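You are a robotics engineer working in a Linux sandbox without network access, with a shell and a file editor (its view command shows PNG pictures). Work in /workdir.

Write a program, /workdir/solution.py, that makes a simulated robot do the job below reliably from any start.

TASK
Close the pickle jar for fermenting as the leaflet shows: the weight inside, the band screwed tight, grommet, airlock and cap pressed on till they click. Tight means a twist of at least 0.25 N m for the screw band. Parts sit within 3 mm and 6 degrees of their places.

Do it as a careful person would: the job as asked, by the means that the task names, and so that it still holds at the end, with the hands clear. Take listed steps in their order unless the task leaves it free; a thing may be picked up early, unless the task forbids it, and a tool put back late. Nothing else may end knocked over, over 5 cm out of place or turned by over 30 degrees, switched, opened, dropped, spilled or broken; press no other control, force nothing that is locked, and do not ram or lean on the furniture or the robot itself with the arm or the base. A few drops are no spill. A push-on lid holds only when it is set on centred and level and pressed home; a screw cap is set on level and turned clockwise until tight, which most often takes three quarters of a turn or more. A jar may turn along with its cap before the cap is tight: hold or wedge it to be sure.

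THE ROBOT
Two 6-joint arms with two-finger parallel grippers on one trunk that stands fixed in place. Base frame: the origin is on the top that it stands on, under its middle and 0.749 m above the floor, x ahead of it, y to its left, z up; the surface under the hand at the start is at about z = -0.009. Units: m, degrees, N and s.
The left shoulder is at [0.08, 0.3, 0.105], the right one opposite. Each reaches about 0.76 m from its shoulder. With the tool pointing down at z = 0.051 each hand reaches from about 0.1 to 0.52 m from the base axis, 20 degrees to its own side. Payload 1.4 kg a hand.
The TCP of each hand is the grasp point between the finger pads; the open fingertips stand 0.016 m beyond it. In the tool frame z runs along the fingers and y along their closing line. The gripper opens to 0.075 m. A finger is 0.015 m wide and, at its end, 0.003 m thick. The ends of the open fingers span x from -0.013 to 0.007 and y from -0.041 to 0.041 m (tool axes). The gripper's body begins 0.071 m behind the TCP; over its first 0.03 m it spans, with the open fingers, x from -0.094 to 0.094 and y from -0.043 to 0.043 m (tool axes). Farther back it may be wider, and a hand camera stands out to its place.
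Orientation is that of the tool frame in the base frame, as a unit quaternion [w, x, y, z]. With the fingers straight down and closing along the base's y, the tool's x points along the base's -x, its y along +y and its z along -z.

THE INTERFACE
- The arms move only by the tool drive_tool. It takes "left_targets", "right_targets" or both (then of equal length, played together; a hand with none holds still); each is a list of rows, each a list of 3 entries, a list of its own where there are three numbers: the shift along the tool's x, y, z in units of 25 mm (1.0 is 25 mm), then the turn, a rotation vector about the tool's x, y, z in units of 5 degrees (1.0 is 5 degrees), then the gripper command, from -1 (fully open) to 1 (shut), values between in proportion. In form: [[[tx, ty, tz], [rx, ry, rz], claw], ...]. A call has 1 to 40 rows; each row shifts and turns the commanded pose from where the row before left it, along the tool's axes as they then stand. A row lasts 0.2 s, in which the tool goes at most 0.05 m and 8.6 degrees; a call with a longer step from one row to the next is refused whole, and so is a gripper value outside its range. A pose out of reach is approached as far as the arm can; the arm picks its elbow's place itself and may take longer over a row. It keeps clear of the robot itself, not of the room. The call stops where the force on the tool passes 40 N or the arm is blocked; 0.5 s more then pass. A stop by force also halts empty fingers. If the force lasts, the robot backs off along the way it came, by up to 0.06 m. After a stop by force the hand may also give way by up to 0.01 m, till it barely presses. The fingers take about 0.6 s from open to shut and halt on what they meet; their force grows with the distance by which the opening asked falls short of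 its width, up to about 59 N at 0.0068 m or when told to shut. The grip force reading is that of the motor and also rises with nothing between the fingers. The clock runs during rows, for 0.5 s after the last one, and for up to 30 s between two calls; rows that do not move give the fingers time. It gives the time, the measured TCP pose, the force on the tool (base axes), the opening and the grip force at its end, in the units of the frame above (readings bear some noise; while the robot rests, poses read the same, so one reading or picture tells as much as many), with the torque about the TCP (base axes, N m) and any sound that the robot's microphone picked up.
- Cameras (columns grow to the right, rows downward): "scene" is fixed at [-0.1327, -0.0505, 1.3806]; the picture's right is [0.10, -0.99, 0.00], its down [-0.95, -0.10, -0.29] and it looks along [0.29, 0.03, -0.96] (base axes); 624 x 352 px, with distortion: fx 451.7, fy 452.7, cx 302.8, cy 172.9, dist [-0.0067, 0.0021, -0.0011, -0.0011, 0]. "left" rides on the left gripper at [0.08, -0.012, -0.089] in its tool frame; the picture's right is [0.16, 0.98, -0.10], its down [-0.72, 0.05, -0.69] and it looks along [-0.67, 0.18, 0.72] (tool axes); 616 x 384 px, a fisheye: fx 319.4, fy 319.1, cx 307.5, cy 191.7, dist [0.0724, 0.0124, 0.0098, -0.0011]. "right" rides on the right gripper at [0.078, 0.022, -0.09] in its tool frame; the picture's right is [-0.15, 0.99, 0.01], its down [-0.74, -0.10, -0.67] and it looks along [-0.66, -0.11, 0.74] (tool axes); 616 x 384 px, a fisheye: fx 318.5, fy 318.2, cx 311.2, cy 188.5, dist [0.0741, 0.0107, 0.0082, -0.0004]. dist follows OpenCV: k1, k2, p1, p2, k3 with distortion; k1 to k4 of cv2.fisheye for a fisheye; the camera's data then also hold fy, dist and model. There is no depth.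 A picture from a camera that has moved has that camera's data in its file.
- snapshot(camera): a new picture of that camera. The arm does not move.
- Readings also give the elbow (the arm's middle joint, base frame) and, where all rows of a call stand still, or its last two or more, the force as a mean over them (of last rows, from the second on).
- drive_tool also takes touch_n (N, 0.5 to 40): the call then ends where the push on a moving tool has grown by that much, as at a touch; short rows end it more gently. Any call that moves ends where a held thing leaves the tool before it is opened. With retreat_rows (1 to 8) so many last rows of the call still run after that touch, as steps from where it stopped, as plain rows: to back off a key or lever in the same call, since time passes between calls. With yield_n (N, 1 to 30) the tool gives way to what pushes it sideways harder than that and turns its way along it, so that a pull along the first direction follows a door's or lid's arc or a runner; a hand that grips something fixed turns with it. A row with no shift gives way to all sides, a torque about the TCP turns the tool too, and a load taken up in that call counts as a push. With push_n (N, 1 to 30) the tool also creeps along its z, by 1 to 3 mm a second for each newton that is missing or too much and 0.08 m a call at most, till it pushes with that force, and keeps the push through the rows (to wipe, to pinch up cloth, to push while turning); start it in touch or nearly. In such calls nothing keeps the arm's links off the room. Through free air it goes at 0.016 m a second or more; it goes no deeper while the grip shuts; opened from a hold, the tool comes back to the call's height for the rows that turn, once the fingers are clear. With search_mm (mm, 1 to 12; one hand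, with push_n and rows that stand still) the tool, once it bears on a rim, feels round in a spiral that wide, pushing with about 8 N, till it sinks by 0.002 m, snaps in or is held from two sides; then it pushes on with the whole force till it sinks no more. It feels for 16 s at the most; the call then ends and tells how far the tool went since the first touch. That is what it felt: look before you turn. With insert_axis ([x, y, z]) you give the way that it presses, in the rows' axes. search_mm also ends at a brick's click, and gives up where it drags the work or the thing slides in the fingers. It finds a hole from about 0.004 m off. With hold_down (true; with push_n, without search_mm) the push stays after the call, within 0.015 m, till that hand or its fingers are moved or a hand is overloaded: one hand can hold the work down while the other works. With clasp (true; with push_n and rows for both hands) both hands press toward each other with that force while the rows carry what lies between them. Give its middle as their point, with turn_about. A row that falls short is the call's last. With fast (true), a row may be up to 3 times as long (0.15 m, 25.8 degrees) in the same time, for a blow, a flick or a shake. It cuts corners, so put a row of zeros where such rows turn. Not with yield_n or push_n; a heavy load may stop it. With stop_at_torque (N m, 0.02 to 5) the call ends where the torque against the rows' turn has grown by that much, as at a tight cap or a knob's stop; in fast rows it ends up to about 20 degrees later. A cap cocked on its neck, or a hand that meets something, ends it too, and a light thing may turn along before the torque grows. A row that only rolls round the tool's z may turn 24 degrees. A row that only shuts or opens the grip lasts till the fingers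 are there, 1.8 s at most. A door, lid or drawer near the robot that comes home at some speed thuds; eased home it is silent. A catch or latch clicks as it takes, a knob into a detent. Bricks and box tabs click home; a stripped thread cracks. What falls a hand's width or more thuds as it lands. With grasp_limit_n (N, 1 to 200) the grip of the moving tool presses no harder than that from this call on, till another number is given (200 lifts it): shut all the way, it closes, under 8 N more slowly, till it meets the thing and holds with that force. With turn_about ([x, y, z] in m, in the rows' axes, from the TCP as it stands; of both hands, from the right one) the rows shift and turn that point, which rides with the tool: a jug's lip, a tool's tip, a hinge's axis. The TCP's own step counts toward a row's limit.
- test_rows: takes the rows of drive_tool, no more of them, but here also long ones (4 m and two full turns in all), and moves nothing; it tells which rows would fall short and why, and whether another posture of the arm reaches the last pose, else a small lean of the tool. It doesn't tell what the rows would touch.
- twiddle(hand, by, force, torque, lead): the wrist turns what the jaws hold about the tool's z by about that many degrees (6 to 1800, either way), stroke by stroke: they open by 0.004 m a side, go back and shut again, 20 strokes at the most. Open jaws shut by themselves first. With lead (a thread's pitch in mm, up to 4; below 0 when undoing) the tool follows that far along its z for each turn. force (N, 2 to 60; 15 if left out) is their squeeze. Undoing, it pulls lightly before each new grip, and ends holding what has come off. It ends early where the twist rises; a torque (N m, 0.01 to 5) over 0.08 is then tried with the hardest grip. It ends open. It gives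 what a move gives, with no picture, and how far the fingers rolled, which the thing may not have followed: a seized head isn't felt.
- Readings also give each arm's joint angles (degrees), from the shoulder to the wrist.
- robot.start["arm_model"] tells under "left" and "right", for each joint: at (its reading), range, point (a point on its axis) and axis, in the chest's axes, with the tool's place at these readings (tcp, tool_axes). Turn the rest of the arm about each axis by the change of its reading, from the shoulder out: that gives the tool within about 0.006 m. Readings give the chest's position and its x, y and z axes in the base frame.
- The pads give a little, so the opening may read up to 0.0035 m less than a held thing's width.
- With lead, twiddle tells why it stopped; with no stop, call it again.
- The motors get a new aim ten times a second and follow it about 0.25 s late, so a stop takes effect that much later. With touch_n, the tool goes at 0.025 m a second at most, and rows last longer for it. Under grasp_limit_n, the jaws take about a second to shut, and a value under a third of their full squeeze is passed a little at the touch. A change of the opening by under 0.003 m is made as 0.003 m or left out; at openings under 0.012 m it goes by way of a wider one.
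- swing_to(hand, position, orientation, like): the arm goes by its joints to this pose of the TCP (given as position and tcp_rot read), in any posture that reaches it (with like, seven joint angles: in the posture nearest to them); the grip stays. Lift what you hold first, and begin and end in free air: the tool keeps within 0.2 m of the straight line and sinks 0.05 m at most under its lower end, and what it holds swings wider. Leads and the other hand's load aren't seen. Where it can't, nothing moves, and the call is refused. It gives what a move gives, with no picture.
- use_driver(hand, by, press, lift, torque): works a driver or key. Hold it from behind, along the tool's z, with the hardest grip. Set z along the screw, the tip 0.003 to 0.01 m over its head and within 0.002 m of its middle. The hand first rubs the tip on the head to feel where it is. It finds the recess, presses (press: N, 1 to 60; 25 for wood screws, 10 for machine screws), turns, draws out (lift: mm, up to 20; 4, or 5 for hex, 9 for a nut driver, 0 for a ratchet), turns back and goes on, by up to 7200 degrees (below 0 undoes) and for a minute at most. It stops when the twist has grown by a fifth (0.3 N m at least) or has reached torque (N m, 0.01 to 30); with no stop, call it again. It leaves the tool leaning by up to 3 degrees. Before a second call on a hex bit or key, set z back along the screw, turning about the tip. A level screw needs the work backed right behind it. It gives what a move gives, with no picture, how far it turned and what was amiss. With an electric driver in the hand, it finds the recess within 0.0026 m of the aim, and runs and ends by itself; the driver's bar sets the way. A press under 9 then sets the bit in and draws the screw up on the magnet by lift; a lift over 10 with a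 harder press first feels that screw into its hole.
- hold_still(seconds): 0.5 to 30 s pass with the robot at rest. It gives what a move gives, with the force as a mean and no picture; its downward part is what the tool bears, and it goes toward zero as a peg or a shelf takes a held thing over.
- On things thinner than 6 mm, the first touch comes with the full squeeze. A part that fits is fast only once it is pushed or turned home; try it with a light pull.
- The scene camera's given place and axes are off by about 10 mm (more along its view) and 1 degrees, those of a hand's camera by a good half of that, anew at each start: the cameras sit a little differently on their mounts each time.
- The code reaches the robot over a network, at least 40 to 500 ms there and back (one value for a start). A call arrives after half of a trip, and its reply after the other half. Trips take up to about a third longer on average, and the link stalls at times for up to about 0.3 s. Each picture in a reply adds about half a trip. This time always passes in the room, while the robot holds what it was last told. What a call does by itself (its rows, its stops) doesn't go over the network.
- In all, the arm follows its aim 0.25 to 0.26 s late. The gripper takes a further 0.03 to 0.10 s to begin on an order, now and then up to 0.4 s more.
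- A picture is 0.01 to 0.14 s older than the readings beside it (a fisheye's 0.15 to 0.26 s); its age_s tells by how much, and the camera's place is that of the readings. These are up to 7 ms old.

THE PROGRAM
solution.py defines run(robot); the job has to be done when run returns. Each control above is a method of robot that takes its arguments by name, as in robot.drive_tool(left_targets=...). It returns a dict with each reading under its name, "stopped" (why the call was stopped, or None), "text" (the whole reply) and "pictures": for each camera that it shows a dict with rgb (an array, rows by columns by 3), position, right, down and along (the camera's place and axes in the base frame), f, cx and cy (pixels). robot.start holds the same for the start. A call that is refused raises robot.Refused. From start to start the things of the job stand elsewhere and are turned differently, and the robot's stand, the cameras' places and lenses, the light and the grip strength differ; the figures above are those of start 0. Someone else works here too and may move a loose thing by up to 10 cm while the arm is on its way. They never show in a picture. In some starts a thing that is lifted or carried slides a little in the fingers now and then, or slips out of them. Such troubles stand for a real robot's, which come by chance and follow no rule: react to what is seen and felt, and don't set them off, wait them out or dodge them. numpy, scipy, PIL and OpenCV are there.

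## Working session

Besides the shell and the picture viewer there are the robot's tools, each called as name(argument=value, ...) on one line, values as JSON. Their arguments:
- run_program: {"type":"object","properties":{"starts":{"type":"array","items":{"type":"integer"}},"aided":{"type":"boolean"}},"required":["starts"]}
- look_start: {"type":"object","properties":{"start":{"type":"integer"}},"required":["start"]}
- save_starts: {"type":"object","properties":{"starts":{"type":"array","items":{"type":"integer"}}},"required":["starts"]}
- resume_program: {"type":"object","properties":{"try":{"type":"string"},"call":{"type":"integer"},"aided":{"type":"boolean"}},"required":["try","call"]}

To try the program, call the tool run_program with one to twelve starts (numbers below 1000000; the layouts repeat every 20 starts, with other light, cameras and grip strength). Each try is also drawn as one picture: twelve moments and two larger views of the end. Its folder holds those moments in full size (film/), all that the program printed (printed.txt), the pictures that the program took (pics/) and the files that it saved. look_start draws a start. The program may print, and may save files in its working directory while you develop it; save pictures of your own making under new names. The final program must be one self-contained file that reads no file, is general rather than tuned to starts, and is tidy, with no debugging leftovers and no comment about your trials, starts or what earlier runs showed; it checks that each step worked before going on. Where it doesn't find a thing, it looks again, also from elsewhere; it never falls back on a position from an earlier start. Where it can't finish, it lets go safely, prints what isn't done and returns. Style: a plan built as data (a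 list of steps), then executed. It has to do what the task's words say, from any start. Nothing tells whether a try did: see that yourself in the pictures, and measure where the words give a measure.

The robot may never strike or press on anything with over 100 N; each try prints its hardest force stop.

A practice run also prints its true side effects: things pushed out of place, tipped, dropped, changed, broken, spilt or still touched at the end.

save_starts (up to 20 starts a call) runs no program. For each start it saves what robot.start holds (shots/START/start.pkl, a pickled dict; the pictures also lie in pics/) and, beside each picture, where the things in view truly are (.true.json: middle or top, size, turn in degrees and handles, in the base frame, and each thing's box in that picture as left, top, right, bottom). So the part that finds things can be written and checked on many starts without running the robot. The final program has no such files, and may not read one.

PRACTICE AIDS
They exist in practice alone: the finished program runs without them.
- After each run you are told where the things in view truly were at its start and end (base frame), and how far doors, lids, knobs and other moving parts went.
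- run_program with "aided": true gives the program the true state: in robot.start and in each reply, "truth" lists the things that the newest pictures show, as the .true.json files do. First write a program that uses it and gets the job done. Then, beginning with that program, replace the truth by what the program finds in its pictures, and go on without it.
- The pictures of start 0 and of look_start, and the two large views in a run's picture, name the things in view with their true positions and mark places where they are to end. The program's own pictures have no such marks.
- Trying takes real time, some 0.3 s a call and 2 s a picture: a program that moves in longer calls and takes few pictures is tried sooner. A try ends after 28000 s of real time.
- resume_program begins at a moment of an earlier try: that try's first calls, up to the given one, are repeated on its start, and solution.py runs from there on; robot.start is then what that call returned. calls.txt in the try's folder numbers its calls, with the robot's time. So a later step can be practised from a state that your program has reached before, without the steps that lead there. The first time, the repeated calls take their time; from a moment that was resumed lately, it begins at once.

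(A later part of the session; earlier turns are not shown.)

```bash
cd /workdir && cat src/s1_geom.py src/s2_vision.py
```

```text
"""Closes a pickle jar for fermenting with a two-armed robot.

The program surveys the table, calibrates both arms against what their cameras see, and then
works through PLAN. Lengths are metres and angles radians, unless a name or comment says otherwise.
"""
from contextlib import contextmanager, suppress
from copy import copy
from dataclasses import dataclass
from itertools import product

import cv2
import numpy as np
from scipy.optimize import least_squares
from scipy.spatial.distance import cdist
from scipy.spatial.transform import Rotation

MM, DEG = 1e-3, np.pi / 180
AHEAD, LEFT, UP = np.eye(3)
FLAT = AHEAD + LEFT
FULL_OPENING = 0.075


# ---------------------------------------------------------------- geometry

def norm(v):
    return np.linalg.norm(v, axis=-1)


def dot(a, b):
    return (a * b).sum(-1)


def unit(v):
    return v / (norm(v)[..., None] + 1e-12)


def along(amount, direction):
    return np.asarray(amount)[..., None] * direction


def turn(vector):
    """Rotation matrices for rotation vectors."""
    vector = np.asarray(vector, float)
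    return Rotation.from_rotvec(vector.reshape(-1, 3)).as_matrix().reshape(vector.shape + (3,))


def about(axis, angle):
    return turn(along(angle, axis))


def turn_vector(matrix):
    return Rotation.from_matrix(matrix).as_rotvec()


def apply(matrix, v):
    return (matrix @ np.asarray(v)[..., None])[..., 0]


def angle_between(a, b):
    return np.arctan2(norm(np.cross(a, b)), dot(a, b))


def swing(a, b):
    """The shortest rotation that takes direction a to direction b."""
    return about(unit(np.cross(a, b)), angle_between(a, b))


def frame(axis):
    """A rotation whose z is the given axis."""
    x = unit(np.cross(LEFT if abs(axis[1]) < 0.9 else AHEAD, axis))
    return np.array([x, np.cross(axis, x), axis]).T


def squared_up(matrix):
    u, _, vt = np.linalg.svd(matrix)
    return u @ vt


def heading(angle):
    return along(np.cos(angle), AHEAD) + along(np.sin(angle), LEFT)


def bearing(v):
    return np.arctan2(v[..., 1], v[..., 0])


def grid(*axes):
    """All combinations of the given values, one in each row."""
    return np.stack(np.meshgrid(*axes, indexing='ij'), -1).reshape(-1, len(axes)).astype(float)


def spread(limit, step):
    count = int(limit / step + 0.5)
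    return np.arange(-count, count + 1) * step


def inclined(slopes, step):
    """Directions that are so many degrees off the vertical, toward headings that are step degrees apart."""
    return np.vstack([np.cos(slope * DEG) * UP + np.sin(slope * DEG) * heading(np.arange(0, 360, step) * DEG)
                      if slope % 180 else np.cos(slope * DEG) * UP for slope in slopes])


def box_distance(points, half):
    """Signed distance to a box around the origin."""
    beyond = abs(points) - half
    return norm(np.maximum(beyond, 0)) + np.minimum(beyond.max(-1), 0)


def hand_axes(yaw, pitch, lean=0.0, roll=0.0):
    """Tool axes for fingers that point down, pitched toward the heading yaw and leant sideways."""
    return (about(UP, yaw) @ about(-LEFT, pitch) @ about(AHEAD, lean)
            @ np.diag([-1.0, 1.0, -1.0]) @ about(UP, roll))


class Linkage:
    """Closed-form kinematics of an arm: base yaw, three pitch joints, wrist lean and roll."""

    def __init__(self, model, chest):
        used = [0, 1, 3, 4, 5, 6]
        points, axes = np.array(model['point'])[used] + chest, np.array(model['axis'])[used]
        tcp, tool = np.array(model['tcp']) + chest, squared_up(np.array(model['tool_axes']).T)
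        wrist = points[5] + axes[5] * dot(points[4] - points[5], axes[5])
        self.base = points[0] * FLAT
        plane = np.array([unit((wrist - self.base) * FLAT), UP]).T
        chain = (np.vstack([points[1:4], wrist]) - self.base) @ plane
        self.shoulder, self.lengths = chain[0], norm(np.diff(chain, axis=0))
        self.wrist = (wrist - tcp) @ tool
        q = self.joints(tcp, tool)
        inward = -heading(q[0] + np.pi / 2)
        own_axes = np.array([UP, inward, inward, inward, np.cross(inward, tool[:, 2]), tool[:, 2]])
        travel = np.radians(np.array(model['range']) - np.array(model['at'])[:, None])[used]
        self.limits = np.sort(q[:, None] + np.sign(dot(own_axes, axes))[:, None] * travel) + [DEG, -DEG]
        self.limits[2, 1] = min(self.limits[2, 1], -12 * DEG)

    def joints(self, position, axes):
        """Joint angles for tool poses; a pose out of reach gives an elbow beyond its limit."""
        upper, fore, link = self.lengths
        wrist = position + axes @ self.wrist - self.base
        yaw = bearing(wrist)
        local = about(UP, -yaw) @ axes
        pitch = np.arctan2(local[..., 0, 2], -local[..., 2, 2])
        out = norm(wrist * FLAT) - link * np.sin(pitch) - self.shoulder[0]
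        up = wrist[..., 2] + link * np.cos(pitch) - self.shoulder[1]
        stretch = (out ** 2 + up ** 2 - upper ** 2 - fore ** 2) / (2 * upper * fore)
        elbow = -np.arccos(np.clip(stretch, -1, 1))
        shoulder = np.arctan2(up, out) - np.arctan2(fore * np.sin(elbow), upper + fore * np.cos(elbow))
        return np.stack([yaw, shoulder, elbow, pitch - shoulder - elbow,
                         np.arcsin(np.clip(local[..., 1, 2], -1, 1)),
                         np.arctan2(local[..., 1, 0], local[..., 1, 1])], -1)

    def skeleton(self, q):
        """Places of shoulder, elbow, wrist pitch joint and wrist centre."""
        out = heading(q[..., 0])
        slopes = np.cumsum(q[..., 1:4], -1) - [0, 0, np.pi / 2]
        points = [self.base + self.shoulder[0] * out + self.shoulder[1] * UP]
        for i, length in enumerate(self.lengths):
            points.append(points[-1] + length * (along(np.cos(slopes[..., i]), out)
                                                 + along(np.sin(slopes[..., i]), UP)))
        return points

    def pose(self, q):
        axes = hand_axes(q[..., 0], q[..., 1:4].sum(-1), q[..., 4], q[..., 5])
        return self.skeleton(q)[-1] - axes @ self.wrist, axes

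# ---------------------------------------------------------------- pictures

def blurred(image, sigma):
    return cv2.GaussianBlur(np.asarray(image, np.float32), (0, 0), sigma)


def sample(image, pixels, mode=cv2.INTER_LINEAR):
    """Values of an image at fractional pixels, zero outside it."""
    flat = np.asarray(pixels, np.float32).reshape(-1, 2)
    padded = np.vstack([flat, np.zeros((1024 - len(flat) % 1024, 2), np.float32)]).reshape(-1, 1024, 2)
    values = cv2.remap(image, padded, None, mode).reshape((-1,) + image.shape[2:])
    return values[:len(flat)].reshape(np.shape(pixels)[:-1] + image.shape[2:])


def grain_of(image):
    """Edge direction as a doubled angle, near unit length on edges of any contrast."""
    smooth = blurred(image, 0.55)
    gx = cv2.Sobel(smooth, cv2.CV_32F, 1, 0, scale=1 / 8)
    gy = cv2.Sobel(smooth, cv2.CV_32F, 0, 1, scale=1 / 8)
    energy = dot(gx, gx) + dot(gy, gy)
    level = cv2.dilate(energy, np.ones((3, 3))) + 4 * np.median(energy) + 2
    return np.dstack([dot(gx, gx) - dot(gy, gy), 2 * dot(gx, gy)]) / level[..., None]


class View:
    """A picture with its lens and the best known pose of its camera."""

    def __init__(self, picture, source=None):
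        self.image = blurred(picture['rgb'], 0.6)
        self.given = Pose(np.array(picture['position'], float),
                          squared_up(np.array([picture['right'], picture['down'], picture['along']]).T))
        self.source, self.arms = source, []
        self.place()
        self.focus = np.array([picture['f'], picture.get('fy', picture['f'])])
        self.centre = np.array([picture['cx'], picture['cy']])
        self.bend = np.array(picture.get('dist', np.zeros(5)), float)
        self.fisheye = picture.get('model') == 'fisheye'
        self.clear = np.zeros(self.image.shape[:2], np.float32)
        self.clear[3:-3, 3:-3] = 1
        red, green, blue = levels = np.moveaxis(np.log(blurred(self.image, 0.6) + 8), -1, 0)
        self.tones = np.dstack([red - green, blue - green, levels.max(0)])
        self.warmth = blurred(red - blue, 1.0)
        self.grain = grain_of(self.image)
        self.soft_grain = blurred(self.grain, 1.5)

    def place(self):
        camera = self.source.camera(self.given) if self.source else self.given
        self.eye, self.axes = camera.place, camera.axes

    def project(self, points):
        x, y, z = np.moveaxis((points - self.eye) @ self.axes, -1, 0)
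        k = self.bend
        if self.fisheye:
            radius = np.hypot(x, y) + 1e-12
            angle = np.arctan2(radius, z)
            s = np.minimum(angle ** 2, 2.5)
            scale = angle * (1 + s * (k[0] + s * (k[1] + s * (k[2] + s * k[3])))) / radius
            return np.stack([x * scale, y * scale], -1) * self.focus + self.centre
        x, y = np.clip([x, y] / np.maximum(z, MM), -2, 2)
        s = x * x + y * y
        scale = 1 + s * (k[0] + s * (k[1] + s * k[4])) + 2 * k[2] * y + 2 * k[3] * x
        return np.stack([x * scale + k[3] * s, y * scale + k[2] * s], -1) * self.focus + self.centre

    def pixel_size(self, point):
        return norm(point - self.eye) / self.focus[0]

    def sees(self, points):
        return sample(self.clear, self.project(points))

    def without(self, *bodies):
        """This view with what convex bodies take up of it masked; each body is given by its corners."""
        view = copy(self)
        view.clear = self.clear.copy()
        share = np.linspace(0, 1, 7)[:, None, None, None]
        for corners in bodies:
            points = (corners[:, None] * share + corners * (1 - share)).reshape(-1, 3)
            points = points[unit(points - self.eye) @ self.axes[:, 2] > 0.2]
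            if len(points):
                hull = cv2.convexHull(self.project(points).round().astype(np.int32))
                cv2.fillConvexPoly(view.clear, hull, 0)
                cv2.polylines(view.clear, [hull], True, 0, 4)
        return view

    def likeness(self, pixels, colour):
        """How well the picture at these pixels lies within a range of colours, from 0 to 1."""
        tones = sample(self.tones, pixels) - self.source.cast
        low, high = np.array(colour).T
        return np.clip(0.5 + np.minimum(tones - low, high - tones) / [0.05, 0.08, 0.15], 0, 1).prod(-1)

    def trace(self, points, tangents):
        """Pixels and picture normals of edge points."""
        pixels = self.project(points)
        return pixels, unit(self.project(points + 1e-4 * tangents) - pixels)[..., ::-1] * [-1, 1]

    def agreement(self, pixels, normals, soft=False):
        """How well the picture's edges agree with the given ones, from -1 to 1 for each point."""
        x, y = np.moveaxis(normals, -1, 0)
        grain = sample(self.soft_grain if soft else self.grain, pixels)
        return (grain[..., 0] * (x * x - y * y) + grain[..., 1] * 2 * x * y) * sample(self.clear, pixels)

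    def nearest_edges(self, pixels, normals, reach):
        """Offsets along the normals to the likeliest edges within reach pixels, and their weights."""
        steps = np.arange(-reach - 1.5, reach + 1.6, 0.5)
        lines = pixels[:, None] + steps[:, None] * normals[:, None]
        sideways = along([-1.5, 0, 1.5], np.ones(2))[:, None, None] * normals[:, None, ::-1] * [-1, 1]
        profile = sample(self.image, lines + sideways, cv2.INTER_CUBIC).mean(0)
        slope, steps = norm(profile[:, 2:] - profile[:, :-2]), steps[2:-2]
        middle = slope[:, 1:-1]
        peaks = (middle >= slope[:, :-2]) & (middle > slope[:, 2:]) & (sample(self.clear, lines[:, 2:-2]) > 0.9)
        merit = peaks * middle / (middle + 10) * np.exp(-(steps / reach) ** 2)
        rows, best = np.arange(len(pixels)), merit.argmax(1)
        before, top, after = (slope[rows, best + i] for i in range(3))
        offsets = steps[best] + 0.25 * np.clip((before - after) / np.minimum(before - 2 * top + after, -1e-6), -1, 1)
        return offsets, (merit[rows, best] > 0) * top ** 2 / (top ** 2 + 25)


# ---------------------------------------------------------------- fitting shapes to pictures

@dataclass
class Pose:
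    """Where a body is, how sure that is, and how well the pictures bear it out."""
    place: np.ndarray
    axes: np.ndarray
    support: float = 0.0
    doubt: np.ndarray = None

    @property
    def axis(self):
        return self.axes[..., 2]

    def at(self, height):
        return self.place + along(height, self.axis)

    def to_world(self, points):
        return self.place + points @ self.axes.T

    def to_own(self, points):
        return (points - self.place) @ self.axes

    def carrying(self, other):
        return Pose(self.to_world(other.place), self.axes @ other.axes, other.support)

    def seen_from(self, other):
        return Pose(other.to_own(self.place), other.axes.T @ self.axes, self.support)

    def shifted(self, shift):
        return Pose(self.place + shift, self.axes, self.support)

    def turned(self, rotation, centre):
        return Pose(centre + apply(rotation, self.place - centre), rotation @ self.axes, self.support)

    def __getitem__(self, index):
        """One or several out of an array of poses."""
        return Pose(self.place[index], self.axes[index])


def upright(place):
    return Pose(place, np.eye(3))


class Wire:
    """A rigid set of straight edges."""

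    def __init__(self, segments, gap):
        points, tangents = [], []
        for a, b in np.asarray(segments):
            share = np.linspace(0, 1, int(norm(b - a) / gap) + 2)[1:-1, None]
            points.append(a + share * (b - a))
            tangents.append(unit(b - a) + 0 * share)
        self.points, self.tangents = np.vstack(points), np.vstack(tangents)

    def edges(self, view, pose):
        return pose.to_world(self.points), self.tangents @ pose.axes.T


class Turned:
    """A body of revolution. Its sections, rims and walls are made of (radius, height) pairs."""

    def __init__(self, sections, rims, walls):
        self.sections, self.rims, self.walls = sections, rims, walls
        corners = np.vstack([*sections, rims, *walls])
        self.radius, self.height = corners.max(0)
        self.middle = (corners[:, 1].min() + self.height) / 2
        self.solid = np.zeros((2000, 450), np.uint8)
        for section in sections:
            cv2.fillPoly(self.solid, [np.round(section * 1e4 + [0, 10]).astype(np.int32)], 1)
        self.solid = cv2.erode(self.solid, np.ones((5, 5), np.uint8))
        outer = corners[cv2.convexHull(np.vstack([corners, corners * [-1, 1]]).astype(np.float32),
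                                       returnPoints=False).ravel() % len(corners)]
        self.hull = np.vstack([radius * heading(np.arange(16) * np.pi / 8) + height * UP
                               for radius, height in np.unique(outer, axis=0)])
        inner = np.argwhere(self.solid)
        heights, radii = (inner[np.linspace(0, len(inner) - 1, 60).astype(int)] - [10, 0]).T * 1e-4
        self.core = along(radii, heading(np.arange(60) * 2.4)) + along(heights, UP)

    @classmethod
    def from_millimetres(cls, section, rims, walls):
        return cls([np.array(section) * MM], np.array(rims) * MM, np.reshape(walls, (-1, 2, 2)) * MM)

    def distance(self, points):
        """Signed distance to the cylinders that enclose the body's pieces."""
        across = np.stack([norm(points[..., :2]), points[..., 2]], -1)
        bounds = [(piece[:, 1].min(), *piece.max(0)) for piece in [*self.sections, *self.walls]]
        return np.min([box_distance(across - [0, (low + high) / 2], [radius, (high - low) / 2])
                       for low, radius, high in bounds], 0)

    def hidden(self, points, eye):
        way = points[:, None] + unit(eye - points)[:, None] * np.arange(0.5, 70, 0.8)[:, None] * MM
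        rows = np.clip(way[..., 2] * 1e4 + 10.5, 0, 1999).astype(int)
        columns = np.minimum(np.hypot(way[..., 0], way[..., 1]) * 1e4 + 0.5, 449).astype(int)
        return self.solid[rows, columns].any(1)

    def edges(self, view, pose):
        """Points and tangents, a few pixels apart, on the rims and outlines that the view can see."""
        eye = pose.to_own(view.eye)
        step = 3 * view.pixel_size(pose.at(self.height))
        points, tangents = [], []
        for radius, height in self.rims:
            angles = np.linspace(0, 2 * np.pi, int(np.clip(2 * np.pi * radius / step, 8, 150)), endpoint=False)
            points.append(radius * heading(angles) + height * UP)
            tangents.append(heading(angles + np.pi / 2))
        for (r0, z0), (r1, z1) in self.walls:
            grazing = (r0 + (r1 - r0) * (eye[2] - z0) / (z1 - z0)) / (norm(eye * FLAT) + 1e-9)
            count = max(1, int(np.hypot(r1 - r0, z1 - z0) / step))
            share = (np.arange(count) + 0.5)[:, None] / count
            for side in (1, -1) if abs(grazing) < 1 else ():
                out = heading(bearing(eye) + side * np.arccos(grazing))
                run = (r1 - r0) * out + (z1 - z0) * UP
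                points.append(r0 * out + z0 * UP + share * run)
                tangents.append(unit(run) + 0 * share)
        points, tangents = np.vstack(points), np.vstack(tangents)
        shown = ~self.hidden(points, eye)
        return pose.to_world(points[shown]), tangents[shown] @ pose.axes.T


def support(views, shape, pose):
    """The share of a shape's unhidden edges that the pictures show, less what one direction alone adds."""
    found, shown, directions = [], [], []
    for view in views:
        pixels, normals = view.trace(*shape.edges(view, pose))
        found.append(view.agreement(pixels, normals))
        shown.append(sample(view.clear, pixels))
        directions.append(np.exp(2j * bearing(normals)))
    total = 1 + sum(max(mask.sum(), 0.3 * len(mask)) for mask in shown)
    share = sum(map(np.sum, found)) / total
    return share - sum(abs((f - share * s) @ d) for f, s, d in zip(found, shown, directions)) / total


def fit(views, shape, guess, shift=0.01, tilt=4 * DEG, reaches=(4, 3, 2, 2, 2), pivot=0.0):
    """Pulls a shape onto the edges in the pictures.

    It may stray from the guess by about shift and tilt (one number, or one for each of its own
    axes), turning about the point at height pivot on its axis.
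    """
    own = np.kron(np.eye(2), guess.axes)
    prior = own @ np.diag(np.r_[np.ones(3) * shift, np.ones(3) * tilt] ** -2.0) @ own.T
    pose = guess
    for reach in reaches:
        centre = pose.at(pivot)
        stiffness = prior.copy()
        pull = prior @ np.r_[guess.at(pivot) - centre, turn_vector(guess.axes @ pose.axes.T)]
        for view in views:
            points, tangents = shape.edges(view, pose)
            pixels, normals = view.trace(points, tangents)
            offsets, weights = view.nearest_edges(pixels, normals, reach)
            weights = weights / (1 + (offsets / (0.3 * reach)) ** 2)
            slide = dot(view.project(points + 1e-5 * np.eye(3)[:, None]) - pixels, normals).T / 1e-5
            rates = np.hstack([slide, np.cross(points - centre, slide)])
            stiffness += rates.T @ (rates * weights[:, None])
            pull += rates.T @ (weights * offsets)
        step = np.linalg.solve(stiffness, pull)
        axes = turn(step[3:]) @ pose.axes
        pose = Pose(centre + step[:3] - pivot * axes[:, 2], axes)
    return Pose(pose.place, pose.axes, support(views, shape, pose), np.linalg.inv(stiffness))


def best_shifts(views, shape, pose, shifts, count=3):
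    """The few distinct shifts of a pose at which its edges agree best with the pictures."""
    scores, total, marks = np.zeros(len(shifts)), 1, []
    for view in views:
        points, tangents = (values[::2 + len(values) // 300] for values in shape.edges(view, pose))
        normals = view.trace(points, tangents)[1]
        scores += view.agreement(view.project(points + shifts[:, None]), normals, soft=True).sum(1)
        total += len(points)
        marks.append(view.project(pose.place + shifts))
    marks, found = np.hstack(marks), []
    while len(found) < count and scores.max() > -np.inf:
        best = scores.argmax()
        found.append(Pose(pose.place + shifts[best], pose.axes, scores[best] / total))
        scores[norm(marks - marks[best]) < 4] = -np.inf
    return found


def best_of(poses):
    return max(poses, key=lambda pose: pose.support)


def scatter(direction, lengthwise, across=0.0):
    """The covariance of an error that has one size along a direction and another across it."""
    return across ** 2 * np.eye(3) + (lengthwise ** 2 - across ** 2) * np.outer(direction, direction)


def depth_doubt(view, shape, point):
    """The covariance of a place that is judged by how large a shape looks in one view."""
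    return scatter(unit(point - view.eye), 0.25 * MM * norm(point - view.eye) / shape.radius) + scatter(UP, MM, 0.1 * MM)


def sight(view, shape, guesses, reach, tilt, pivot):
    """The best fit of a shape in one view, within reach of the guesses, of which the first is the likeliest."""
    centre = guesses[0].at(pivot)
    ray, step = centre - view.eye, max(1.5 * view.pixel_size(centre), reach / 15)
    steps, depths = spread(reach, step), spread(reach, step * norm(ray) / shape.radius)
    shifts = grid(steps, steps, depths) @ frame(unit(ray)).T
    starts = [start for guess in guesses for start in best_shifts([view], shape, guess, shifts, 2)]
    first, *others = (fit([view], shape, start, 3 * MM, tilt, (3, 2, 2, 2), pivot)
                      for start in guesses[:1] + sorted(starts, key=lambda pose: -pose.support)[:3])
    seen = max([first] + others, key=lambda pose: pose.support * (1 if pose is first else 0.9)
               - min(0.06, angle_between(pose.axis, guesses[0].axis)))
    seen.doubt[:3, :3] += depth_doubt(view, shape, centre)
    return seen


def blend(estimates):
    """The likeliest vector, given (vector, covariance) pairs."""
    weights = [np.linalg.inv(covariance) for _, covariance in estimates]
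    return np.linalg.solve(sum(weights), sum(weight @ vector for weight, (vector, _) in zip(weights, estimates)))


# A finger in the tool's axes, in millimetres, with y counted outward from its pad.
FINGER_OUTLINE = np.array([(-49.0, 2.17, -32.0), (-7.36, -0.09, 15.26), (5.84, 0.59, 17.3),
                           (5.4, 3.17, 14.9), (5.62, 7.64, -11.28), (5.73, 22.98, -48.3)]) * MM
FINGER_SECTIONS = np.array([[(x, y, z) for x in (front, back) for y in (0, thick)] for z, front, back, thick in (
    (16, -7.5, 6, 3), (-11, -31, 7, 7.7), (-49, -64, 9, 24), (-66, -70, 13, 28))]) * MM


def on_finger(points, side, opening):
    return points * [1, side, 1] + side * opening / 2 * LEFT


def camera_mount(view, tool, opening):
    """Where a hand's camera truly sits in the tool's axes, from the outline of the fingers in a view."""
    outlines = [on_finger(FINGER_OUTLINE, side, opening)[::-side] for side in (1, -1)]
    fingers = Wire([pair for line in outlines for pair in zip(line, line[1:])], 3 * MM)
    points, tangents = fingers.edges(view, tool)
    normals = view.trace(points, tangents)[1]
    shade = np.log(blurred(view.image.max(2), 1.2) + 10)
    shifts = grid(spread(13, 0.8), spread(13, 0.8), spread(20, 2.5)) @ view.axes.T * MM
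    pixels = view.project(points + shifts[:, None])
    contrast = np.tanh(3 * (sample(shade, pixels + 2.5 * normals) - sample(shade, pixels - 2.5 * normals)))
    scores = (contrast + view.agreement(pixels, normals, soft=True)).mean(1)
    seen = fit([view], fingers, Pose(tool.place + shifts[scores.argmax()], tool.axes), 4 * MM, 0.6 * DEG)
    return Pose(view.eye, view.axes, seen.support).seen_from(seen)
```

```bash
cd /workdir && cat src/s3_calib.py src/s4_world.py
```

```text
# ---------------------------------------------------------------- calibration

BOARD_SIZE = np.array([0.480, 0.280, 0.015])
WORK_AREA = np.array([[-0.16, -0.56], [0.72, 0.56]])
CUBE = grid([-1, 1], [-1, 1], [-1, 1])
PALM = grid([-0.090, 0.020], [-0.094, 0.094], [-0.100, -0.066])


class Chart:
    """A regular grid over the table top; its maps are indexed by x, then y."""

    def __init__(self, cell, area=WORK_AREA):
        self.cell = cell
        xs, ys = (np.arange(low, high, cell) for low, high in area.T)
        self.points = grid(xs, ys, [0]).reshape(len(xs), len(ys), 3).astype(np.float32)

    def offsets(self, reach):
        steps = spread(reach, self.cell)
        return grid(steps, steps, [0]).reshape(len(steps), len(steps), 3)

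    def peaks(self, scores, count, apart):
        scores, points = scores.ravel().copy(), self.points.reshape(-1, 3)
        for _ in range(count):
            best = scores.argmax()
            yield points[best].astype(float), float(scores[best])
            scores[norm(points - points[best]) < apart] = -np.inf


def filtered(values, kernel):
    return cv2.filter2D(values.astype(np.float32), -1, kernel.astype(np.float32), borderType=cv2.BORDER_CONSTANT)


class FixedCamera:
    """The scene camera, with the errors of its given place and axes."""
    SPREAD = np.repeat([12 * MM, DEG], 3)

    def __init__(self):
        self.errors, self.cast = np.zeros(6), np.zeros(3)

    def camera(self, given):
        return Pose(given.place + self.errors[:3], turn(self.errors[3:]) @ given.axes)


class ArmModel:
    """Links an arm's readings to its true pose.

    The errors are six joint offsets, a tilt and a shift of the base, and a turn of the hand's camera.
    """
    SPREAD = np.r_[np.radians([0.4, 1.0, 0.5, 2.5, 1.8, 1.8, 0.3, 1.3]), 9 * MM, 3 * MM, 3 * MM, [0.4 * DEG] * 3]

    def __init__(self, linkage, tool, view, opening):
        self.linkage = linkage
        self.tool_from_camera = tool.seen_from(view.given)
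        self.mount = camera_mount(view, tool, opening)
        self.errors, self.cast = np.zeros(len(self.SPREAD)), np.zeros(3)

    @property
    def stand(self):
        tilt = turn(np.r_[self.errors[6:8], 0])
        return Pose(self.linkage.base - tilt @ self.linkage.base + self.errors[8:11], tilt)

    @property
    def limits(self):
        """The least and the greatest readings of the joints at which their true angles are in range too."""
        return np.clip(self.linkage.limits.T - self.errors[:6], *self.linkage.limits.T)

    def slack(self, joints):
        """How far the nearest joint is from its limit."""
        low, high = self.limits
        return np.minimum(joints - low, high - joints).min(-1)

    def pose(self, joints):
        """The true tool pose for joint angles as they are read."""
        return self.stand.carrying(Pose(*self.linkage.pose(joints + self.errors[:6])))

    def joints(self, pose):
        """The joint angles that are read at a true tool pose."""
        local = pose.seen_from(self.stand)
        return self.linkage.joints(local.place, local.axes) - self.errors[:6]

    def true(self, reading):
        return self.pose(self.linkage.joints(reading.place, reading.axes))

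    def camera_on(self, tool):
        return tool.carrying(Pose(np.zeros(3), turn(self.errors[11:]))).carrying(self.mount)

    def camera(self, given):
        return self.camera_on(self.true(given.carrying(self.tool_from_camera)))

    def skeleton(self, joints):
        """Places of foot, shoulder, elbow, the bend of the forearm, wrist pitch joint and wrist centre."""
        shoulder, elbow, *wrist = self.linkage.skeleton(joints + self.errors[:6])
        bend = elbow + 0.055 * np.cross(unit(wrist[0] - elbow), heading(joints[..., 0] + np.pi / 2))
        return self.stand.to_world(np.stack([self.linkage.base + 0 * elbow, shoulder, elbow, bend, *wrist], -2))

    def bodies(self, joints, opening):
        """The corners of convex pieces that cover the arm."""
        tool, chain = self.pose(joints), self.skeleton(joints)
        links = [np.vstack([a + 0.04 * CUBE, b + 0.04 * CUBE]) for a, b in zip(chain, chain[1:])]
        stalk = np.vstack([chain[-1] + 0.01 * CUBE, tool.to_world(self.mount.place + 0.02 * CUBE)])
        return links + [stalk] + hand_bodies(tool, opening)

    def view(self, picture, opening):
        """A hand camera's picture, placed, with the hand itself masked."""
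        view = View(picture, self)
        return view.without(*hand_bodies(self.true(view.given.carrying(self.tool_from_camera)), opening))


def hand_bodies(tool, opening):
    """The corners of the convex pieces that a gripper is made of."""
    pieces = [on_finger(np.vstack(pair), side, opening)
              for side in (1, -1) for pair in zip(FINGER_SECTIONS, FINGER_SECTIONS[1:])]
    return [tool.to_world(corners) for corners in [PALM] + pieces]


def spot_board(views):
    """A rough pose of the board: the rectangle of its size that is warmer in colour than what is round it."""
    chart, warmth, found = Chart(5 * MM), 0, []
    for view in views:
        seen, shown = sample(view.warmth, view.project(chart.points)), view.sees(chart.points)
        warmth += shown * np.clip(seen - blurred(seen * shown, 8) / (blurred(shown, 8) + 1e-6), -0.1, 0.1)
    for axes in about(UP, np.arange(-180, 0, 2) * DEG):
        inside = -box_distance((chart.offsets(0.32) @ axes)[..., :2], BOARD_SIZE[:2] / 2)
        kernel = np.sign(inside) * (abs(inside) < 0.035)
        scores = filtered(warmth, kernel / np.where(kernel > 0, (kernel > 0).sum(), (kernel < 0).sum()))
        found += [Pose(place, axes, score) for place, score in chart.peaks(scores, 1, 0)]
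    return best_of(found)


def board_outline(view, board):
    """The four sides of the board's silhouette, in the board's axes."""
    eye, half = board.to_own(view.eye), BOARD_SIZE / 2
    sides = []
    for out in heading(np.arange(4) * np.pi / 2):
        run = np.cross(UP, out)
        middle = out * half - (BOARD_SIZE[2] - 2 * MM) * (dot(eye - out * half, out) > 0) * UP
        sides.append([middle - run * (half - 0.015), middle + run * (half - 0.015)])
    return np.array(sides)


def board_sightings(view, board, reach):
    """Where a view shows the board's outline: points of the board, their pixels, normals and weights."""
    outline = Wire(board_outline(view, board), 8 * MM)
    pixels, normals = view.trace(*outline.edges(view, board))
    if reach > 4:
        steps = np.arange(-reach, reach + 1.0)
        lines = pixels[:, None] + steps[:, None] * normals[:, None]
        inner, outer = lines - 3 * normals[:, None], lines + 3 * normals[:, None]
        drop = np.tanh(6 * (sample(view.warmth, inner) - sample(view.warmth, outer)))
        merit = drop * sample(view.clear, inner) * sample(view.clear, outer) * np.exp(-0.3 * (steps / reach) ** 2)
        offsets, weights = steps[merit.argmax(1)], merit.max(1) > 0.4
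    else:
        offsets, weights = view.nearest_edges(pixels, normals, reach)
    return outline.points, pixels + along(offsets, normals), normals * weights[:, None]


def calibrate(views, board):
    """Adjusts the errors of arms and cameras till all views agree on the level board, and returns its pose."""
    sources = list(dict.fromkeys(view.source for view in views))
    cuts = np.cumsum([len(source.SPREAD) for source in sources])

    def adopt(state):
        *errors, shift = np.split(state, cuts)
        for source, values in zip(sources, errors):
            source.errors = values * source.SPREAD
        for view in views:
            view.place()
        return Pose(board.place + shift[:3] * [0.05, 0.05, 0.02], about(UP, shift[3] * 4 * DEG) @ board.axes)

    def misfit(state, sightings, tolerance):
        pose = adopt(state)
        misses = np.concatenate([dot(view.project(pose.to_world(points)) - pixels, normals)
                                 for view, (points, pixels, normals) in zip(views, sightings)]) / tolerance
        return np.r_[state, 0.5 * np.sign(misses) * np.sqrt(np.log1p(misses ** 2))]

    state = np.zeros(cuts[-1] + 4)
    for reach in (60, 40, 20, 10, 5, 3, 2):
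        pose = adopt(state)
        sightings = [board_sightings(view, pose, reach) for view in views]
        state = least_squares(misfit, state, args=(sightings, 0.4 * reach), method='lm', ftol=1e-3).x
    return adopt(state)


def anchor(view, board):
    """Takes up the play that calibration leaves, by nudging one view's camera on to the board's outline."""
    camera = Pose(view.eye, view.axes)
    outline = Wire(camera.to_own(board.to_world(board_outline(view, board))), 8 * MM)
    camera = camera.carrying(camera.seen_from(fit([view], outline, camera, MM, 0.3 * DEG, (6, 4, 3, 2))))
    view.eye, view.axes = camera.place, camera.axes


def balance_colours(views, board):
    """Takes the tone midway between board and table as each camera's neutral."""
    spots = grid(spread(0.30, 0.01), spread(0.19, 0.01), [0])
    beyond = box_distance(spots[:, :2], BOARD_SIZE[:2] / 2)
    patches = [board.to_world(spots[beyond < -0.01]), board.to_world(spots[beyond > 0.015] - BOARD_SIZE * UP)]
    for source in {view.source for view in views}:
        tones = [np.vstack([sample(view.tones, view.project(patch[view.sees(patch) > 0.9]))
                            for view in views if view.source is source]) for patch in patches]
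        source.cast = np.mean([np.median(tone, 0) for tone in tones if len(tone)], 0)

# ---------------------------------------------------------------- the things of the job

# In the tool's axes: the middle of the fingers' ends, and their lowest corner when the hand is pitched.
PINCH, FINGERTIP = np.array([(0, 0, 11), (6, 0, 17)]) * MM
PINCH_HEIGHT = 7.5 * MM


@dataclass(frozen=True)
class Grip:
    """How a part is held. tip is the fingertips' height over its foot, offset their distance from its axis."""
    tip: float
    width: float
    opening: float
    force: float
    offset: float = 0.0

    @property
    def height(self):
        return self.tip + PINCH_HEIGHT

    @property
    def play(self):
        """How far the part is likely to tilt across and about the fingers' closing line, and about its axis."""
        return np.array([3 if self.offset else 0.4, 0.7, 0.1]) * DEG


@dataclass(eq=False)
class Part:
    """A part: colour is its range of redness, blueness and lightness; it can lie at the inclinations rests."""
    name: str
    shape: Turned
    colour: list
    rests: tuple
    grip: Grip
    seat: float = 0.0
    proof: float = 0.3

    def likeness(self, views, pose):
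        """The share of the part that shows its colour in the views, if it is at a pose."""
        core = [view.project(pose.to_world(self.shape.core)) for view in views]
        shown = np.array([sample(view.clear, pixels) for view, pixels in zip(views, core)])
        alike = np.array([view.likeness(pixels, self.colour) for view, pixels in zip(views, core)])
        return (shown * alike).sum() / (shown.sum() + 1)


JAR = Part('jar', Turned.from_millimetres(
    [(0, 0), (39, 0), (39, 82), (22, 100), (0, 100)], [(22.5, 100), (42.2, 82), (42, 1.5)],
    [(27.2, 108, 27.2, 124), (42, 8, 42.3, 82), (39, 82, 22.5, 100), (42.2, 82, 26, 106), (39.1, 8, 39.1, 82)]),
    [(-0.15, 0.12), (-0.9, -0.24), (-0.9, 0.4)], (0,), Grip(0.106, 0.054, 0.075, 200), proof=0.13)
WEIGHT = Part('glass weight', Turned.from_millimetres(
    [(0, 0), (21.3, 0), (21.3, 10), (7, 10), (7, 23), (0, 23)], [(21.3, 10), (21.1, 0.4), (6.9, 23.2), (7, 10.5)],
    [(21.4, 0, 21.4, 10), (7, 10, 7, 23)]),
    [(-0.32, -0.09), (-0.2, 0.06), (-0.6, 0.4)], (0, 138), Grip(0.013, 0.014, 0.034, 30), seat=0.098, proof=0.14)
RING = Part('sealing ring', Turned.from_millimetres(
    [(20.1, 0), (23, 0), (23, 5), (27.1, 5), (27.1, 8), (20.1, 8)],
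    [(27.1, 8), (20.1, 8), (27.1, 5), (20.1, 0), (23, 0)], [(27.1, 5, 27.1, 8)]),
    [(0.25, 1.5), (-1.1, 0.5), (-0.7, 0.7)], (0,), Grip(0.0035, 0.007, 0.024, 20, 0.0236), seat=0.119)
LID = Part('vented lid', Turned.from_millimetres(
    [(6.9, 6), (16.5, 6), (16.5, 0), (19.2, 0), (19.2, 6), (27.1, 6), (27.1, 9), (6.9, 9)],
    [(27.1, 9), (6.9, 9), (27.1, 6), (6.9, 6), (19.2, 0)], [(27.1, 6, 27.1, 9)]),
    [(-0.18, 0.08), (-0.08, 0.28), (-0.15, 1.2)], (0,), Grip(0.005, 0.054, 0.074, 25), seat=0.121)
BAND = Part('screw band', Turned.from_millimetres(
    [(28, 0), (30.7, 0), (30.4, 20), (22.1, 20), (22.1, 17.5), (28, 17.5)],
    [(30.3, 20), (22.1, 20), (22.1, 17.5), (30.7, 0), (28, 0)], [(30.8, 0, 30.8, 20)]),
    [(0.03, 0.55), (-2.8, -0.3), (-0.9, 0.7)], (0, 90, 180), Grip(0.007, 0.061, 0.075, 200), seat=0.112)
GROMMET = Part('grommet', Turned.from_millimetres(
    [(4.5, 0), (6.1, 0), (6.1, 6), (10.6, 6), (10.6, 14), (4.5, 14)],
    [(10.6, 14), (10.6, 6.3), (6.1, 0), (4.5, 14), (4.5, 0)], [(10.6, 6, 10.6, 14), (6.1, 0, 6.1, 6)]),
    [(-0.2, 0.2), (-0.25, 0.3), (-3.0, -0.6)], (0, 52, 90, 180), Grip(0.0085, 0.022, 0.042, 12), seat=0.124, proof=0.22)
AIRLOCK = Part('airlock', Turned.from_millimetres(
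    [(0, 13.5), (15, 13.5), (15, 58), (0, 58)], [(16, 59), (13, 58.6), (16, 13.3), (4.2, 0)],
    [(16, 13, 16, 59), (4.2, 0, 4.2, 13)]),
    [(-0.11, 0.05), (-0.06, 0.2), (-0.55, 0.3)], (0, 90, 180), Grip(0.028, 0.032, 0.054, 40), seat=0.125, proof=0.14)
FLOAT = Part('airlock float', Turned.from_millimetres(
    [(0, 27), (7.5, 27), (7.5, 0), (10.4, 0), (10.4, 30), (0, 30)], [(10.4, 30), (10.3, 0), (7.5, 0)],
    [(10.3, 0, 10.4, 30)]),
    [(-1.8, -0.14), (0.22, 1.4), (-0.9, 0.6)], (0, 90, 180), Grip(0.022, 0.021, 0.042, 15), seat=0.149, proof=0.2)
CAP = Part('airlock cap', Turned.from_millimetres(
    [(0, 8), (16.5, 8), (16.5, 0), (19.3, 0), (19.3, 12), (0, 12)], [(19.3, 12), (19.1, 0), (16.5, 0)],
    [(19.2, 0, 19.3, 12)]),
    [(0.3, 3.0), (-1.8, 1.6), (-0.9, 0.7)], (0, 90, 180), Grip(0.004, 0.039, 0.060, 30), seat=0.175)
PARTS = [JAR, BAND, LID, RING, CAP, FLOAT, WEIGHT, GROMMET, AIRLOCK]

SOCKET, SOCKET_SIZE = np.array([0.12, 0.05, 0.0]), np.array([0.016, 0.016, 0.017])
LEAFLET_FACE = np.array([(-0.21, 0, 0.004), (0.21, 0, 0.004), (0.21, 0.149, 0.267), (-0.21, 0.149, 0.267)])
LEAFLET_BOX, LEAFLET_NORMAL = np.array([0.21, 0.097, 0.267]), np.array([0, -0.866, 0.5])
# The robot's fixed pieces as boxes (middle, half size): the plate under each arm, and the camera's mast.
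FOOT_PLATE = np.array([0.04, 0.104, 0.021])
MAST = np.array([[(0, 0, 0), (0.056, 0.033, 0.045)], [(0, 0, 0), (0.033, 0.056, 0.045)],
                 [(0, 0, 0), (0.042, 0.038, 0.1)], [(-0.013, 0, 0.12), (0.026, 0.018, 0.02)],
                 [(-0.031, 0, 0.17), (0.03, 0.018, 0.03)], [(-0.097, 0, 0.35), (0.074, 0.018, 0.15)]])


def stack(parts):
    """One body made of parts in their places on the jar."""
    return Turned([section + [0, part.seat] for part in parts for section in part.shape.sections],
                  np.vstack([part.shape.rims + [0, part.seat] for part in parts]),
                  np.vstack([part.shape.walls + [0, part.seat] for part in parts]))


def spot_leaflet(views, board):
    """The pose of the leaflet, which stands on the table behind the board."""
    face = Wire(list(zip(LEAFLET_FACE, np.roll(LEAFLET_FACE, 1, 0))), 0.02)
    places = board.to_world(grid(spread(0.45, 0.008), np.arange(0.12, 0.35, 0.008), [0])) * FLAT
    views = [copy(view) for view in views]
    for view in views:
        width = 0.006 / view.pixel_size(view.eye * FLAT)
        view.soft_grain = blurred(view.grain, width) - blurred(view.grain, 3 * width)
    found = [pose for axes in about(UP, spread(14, 2) * DEG) @ board.axes
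             for pose in best_shifts(views, face, Pose((board.place - BOARD_SIZE) * UP, axes), places, 2)]
    return best_of(fit(views, face, pose, [0.02, 0.02, MM], [1e-3, 1e-3, 3 * DEG], (8, 5, 3, 2))
                   for pose in sorted(found, key=lambda pose: -pose.support)[:8])


class World:
    """What is known of the table: board, leaflet, where the parts are and which of them are on the jar."""

    def __init__(self, views, arms):
        self.board = calibrate(views, spot_board(views))
        self.fixtures = [(arm.model.stand.to_world(arm.model.linkage.base), FOOT_PLATE) for arm in arms] + list(MAST)
        for view in views:
            anchor(view, self.board)
        balance_colours(views, self.board)
        self.table = self.board.place[2] - BOARD_SIZE[2]
        self.leaflet = spot_leaflet(views, self.board)
        self.poses, self.fitted = {}, []

    def note(self, part, pose, strictness=1.0):
        """Keeps a pose of a part if the pictures bear it out, and tells whether they do."""
        if pose.support > strictness * part.proof:
            self.poses[part] = pose
        return self.poses.get(part) is pose

    def beyond_board(self, points):
        return box_distance(self.board.to_own(points)[..., :2], BOARD_SIZE[:2] / 2)

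    def ground(self, points):
        return self.table + BOARD_SIZE[2] * (self.beyond_board(points) < 0)

    def shape(self, part):
        """The shape of a part; the jar's includes what has been fitted to it."""
        return stack([JAR] + self.fitted) if part is JAR else part.shape

    def seat_shape(self, *added):
        """What shows best where the next part has to go: the parts that close the jar, or else the jar."""
        parts = self.fitted + list(added)
        if len(parts) > 1:
            return stack(parts[1:])
        return Turned(stack([JAR] + parts).sections, JAR.shape.rims, JAR.shape.walls)

    def seat_proof(self):
        return 0.25 if RING in self.fitted else JAR.proof

    def on_jar(self, point):
        if JAR not in self.poses:
            return False
        offset = point - self.poses[JAR].place
        return norm(offset * FLAT) < 0.035 and offset[2] > 0.08

    def room(self, points, radii, ignore=(), low=False):
        """The least gap between sets of spheres and the things on the table. If low, they may skim the ground."""
        on_board, on_leaflet = self.board.to_own(points), self.leaflet.to_own(points)
        over_board, over_table = on_board[..., 2] - radii, points[..., 2] - self.table - radii
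        if low:
            over_board, over_table = 3 * (over_board + 2 * MM), 3 * (over_table + 2 * MM)
        ground = np.minimum(over_table, np.maximum(over_board, self.beyond_board(points) - radii - 2 * MM))
        leaflet = np.maximum(box_distance(on_leaflet - LEAFLET_BOX * LEFT, LEAFLET_BOX), on_leaflet @ LEAFLET_NORMAL)
        neighbours = np.maximum(WORK_AREA[1, 1] - abs(points[..., 1]), points[..., 2] - LEAFLET_BOX[2])
        wall = 2 * LEAFLET_BOX[1] - on_leaflet[..., 1]
        gaps = [leaflet - 8 * MM, neighbours, wall - 0.015, box_distance(on_board - SOCKET, SOCKET_SIZE)]
        gaps += [box_distance(points - middle, half) for middle, half in self.fixtures]
        gaps += [self.shape(part).distance(pose.to_own(points)) for part, pose in self.poses.items()
                 if part not in ignore]
        return np.minimum(np.min(gaps, 0) - radii, ground).min(-1)

    def resting(self, shape, spot, axis):
        """The pose of a shape that is lowered on to the ground with its middle over a spot."""
        pose = Pose(spot - shape.middle * axis, frame(axis))
        hull = pose.to_world(shape.hull)
        hull = np.vstack([hull, (hull + np.roll(hull, 4, 0)) / 2, (hull + np.roll(hull, 6, 0)) / 2])
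        return Pose(pose.place + (self.ground(hull) - hull[:, 2]).max() * UP, pose.axes)

    def ways_to_rest(self, part, spot):
        """Poses in which a part could lie with its middle near a spot, the upright one first."""
        if part is AIRLOCK and norm(self.board.to_own(spot)[:2] - SOCKET[:2]) < 0.015:
            return [upright(self.board.to_world(SOCKET) + 4 * MM * UP)]
        if part is not JAR and self.on_jar(spot):
            return [Pose(spot - part.shape.middle * axis, frame(axis)) for axis in inclined((0, 8, 17, 30), 30)]
        axes = inclined(part.rests, 15)
        if abs(self.beyond_board(spot)) < part.shape.radius + 5 * MM:
            out = unit(self.beyond_board(spot + MM * np.eye(3)) - self.beyond_board(spot))
            tipped = about(np.cross(UP, out), np.arange(8, 60, 8) * DEG)
            axes = np.vstack([axes] + [tipped @ axis for axis in axes if abs(axis[2]) > 0.99])
        return [self.resting(part.shape, spot, axis) for axis in axes]

    def likely_spots(self, views, part):
        """Places where the views show a patch of a part's colour and size, or its top rim."""
        chart, shape = Chart(2 * MM), part.shape
        offsets = chart.offsets(shape.radius + 0.014)
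        reach, (rim_radius, rim_height) = norm(offsets), shape.rims[0]
        inside = (reach < shape.radius) & (reach > shape.sections[0][:, 0].min() - 3 * MM)
        outside = (reach > shape.radius + 4 * MM) & (reach < shape.radius + 0.014)
        rim = abs(reach - rim_radius) < 2 * MM
        points = chart.points + along(blurred(self.ground(chart.points), 3) + rim_height, UP)
        colour = grain = weight = 0
        for view in views:
            pixels = view.project(points)
            shown = sample(view.clear, pixels) * np.minimum(1, MM / view.pixel_size(points))
            colour += shown * view.likeness(pixels, part.colour)
            grain += along(shown, grain_of(sample(view.image, pixels)))
            weight += shown
        colour, grain = colour / (weight + 0.3), along(1 / (weight + 0.3), grain)
        patch = filtered(colour, inside / inside.sum())
        circle = sum(filtered(grain[..., i], rim * wave(2 * bearing(offsets))) for i, wave in enumerate((np.cos, np.sin)))
        spots = [self.board.to_world(SOCKET) * FLAT] if part is AIRLOCK else []
        for scores in (circle * patch, patch - filtered(colour, outside / outside.sum()), circle):
            spots += [spot for spot, _ in chart.peaks(scores, 2, 2 * shape.radius)
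                      if all(norm(spot - other) > 6 * MM for other in spots)]
        return spots

    def match(self, views, part, guesses, reach, benefit=0.0):
        """The best fit of a part near any of the guesses, of which the first is the likeliest.

        Its support counts both edges and colour; benefit is the share of it that a wrong colour leaves.
        """
        shape, middle = self.shape(part), guesses[0].at(part.shape.middle)
        views = [view for view in views if view.sees(guesses[0].to_world(shape.core)).mean() > 0.4]
        views = sorted(views, key=lambda view: view.pixel_size(middle))[:5]
        if not views:
            return Pose(guesses[0].place, guesses[0].axes)
        steps = spread(reach, max(reach / 9, 2 * views[0].pixel_size(middle)))
        shifts = grid(steps, steps, [-3 * MM, 0, 3 * MM])
        first, *others = (best_shifts(views, shape, guess, shifts, 1)[0] for guess in guesses)
        found = [fit(views, shape, start, [2 * MM, 2 * MM, MM], 3 * DEG, (3, 2, 2), shape.middle)
                 for start in [first] + sorted(others, key=lambda pose: -pose.support)[:4]]
        for pose in found:
            pose.support *= min(1, benefit + 1.5 * part.likeness(views, pose))
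            pose.support *= 1 if pose is found[0] else 0.8 + 0.12 * pose.axis[2]
        return best_of(found)

    def search(self, views, part):
        """The best match of a part anywhere on the table that other things do not hide."""
        others = [pose.to_world(self.shape(other).hull) for other, pose in self.poses.items() if other is not part]
        views = [view.without(*others) for view in views]
        fixed = [self.leaflet.to_world(LEAFLET_FACE)] + [middle + half * CUBE for middle, half in self.fixtures]
        open_views = [view.without(*fixed, *view.arms) for view in views]
        return best_of(self.match(views, part, self.ways_to_rest(part, spot), 0.012)
                       for spot in self.likely_spots(open_views, part))
```

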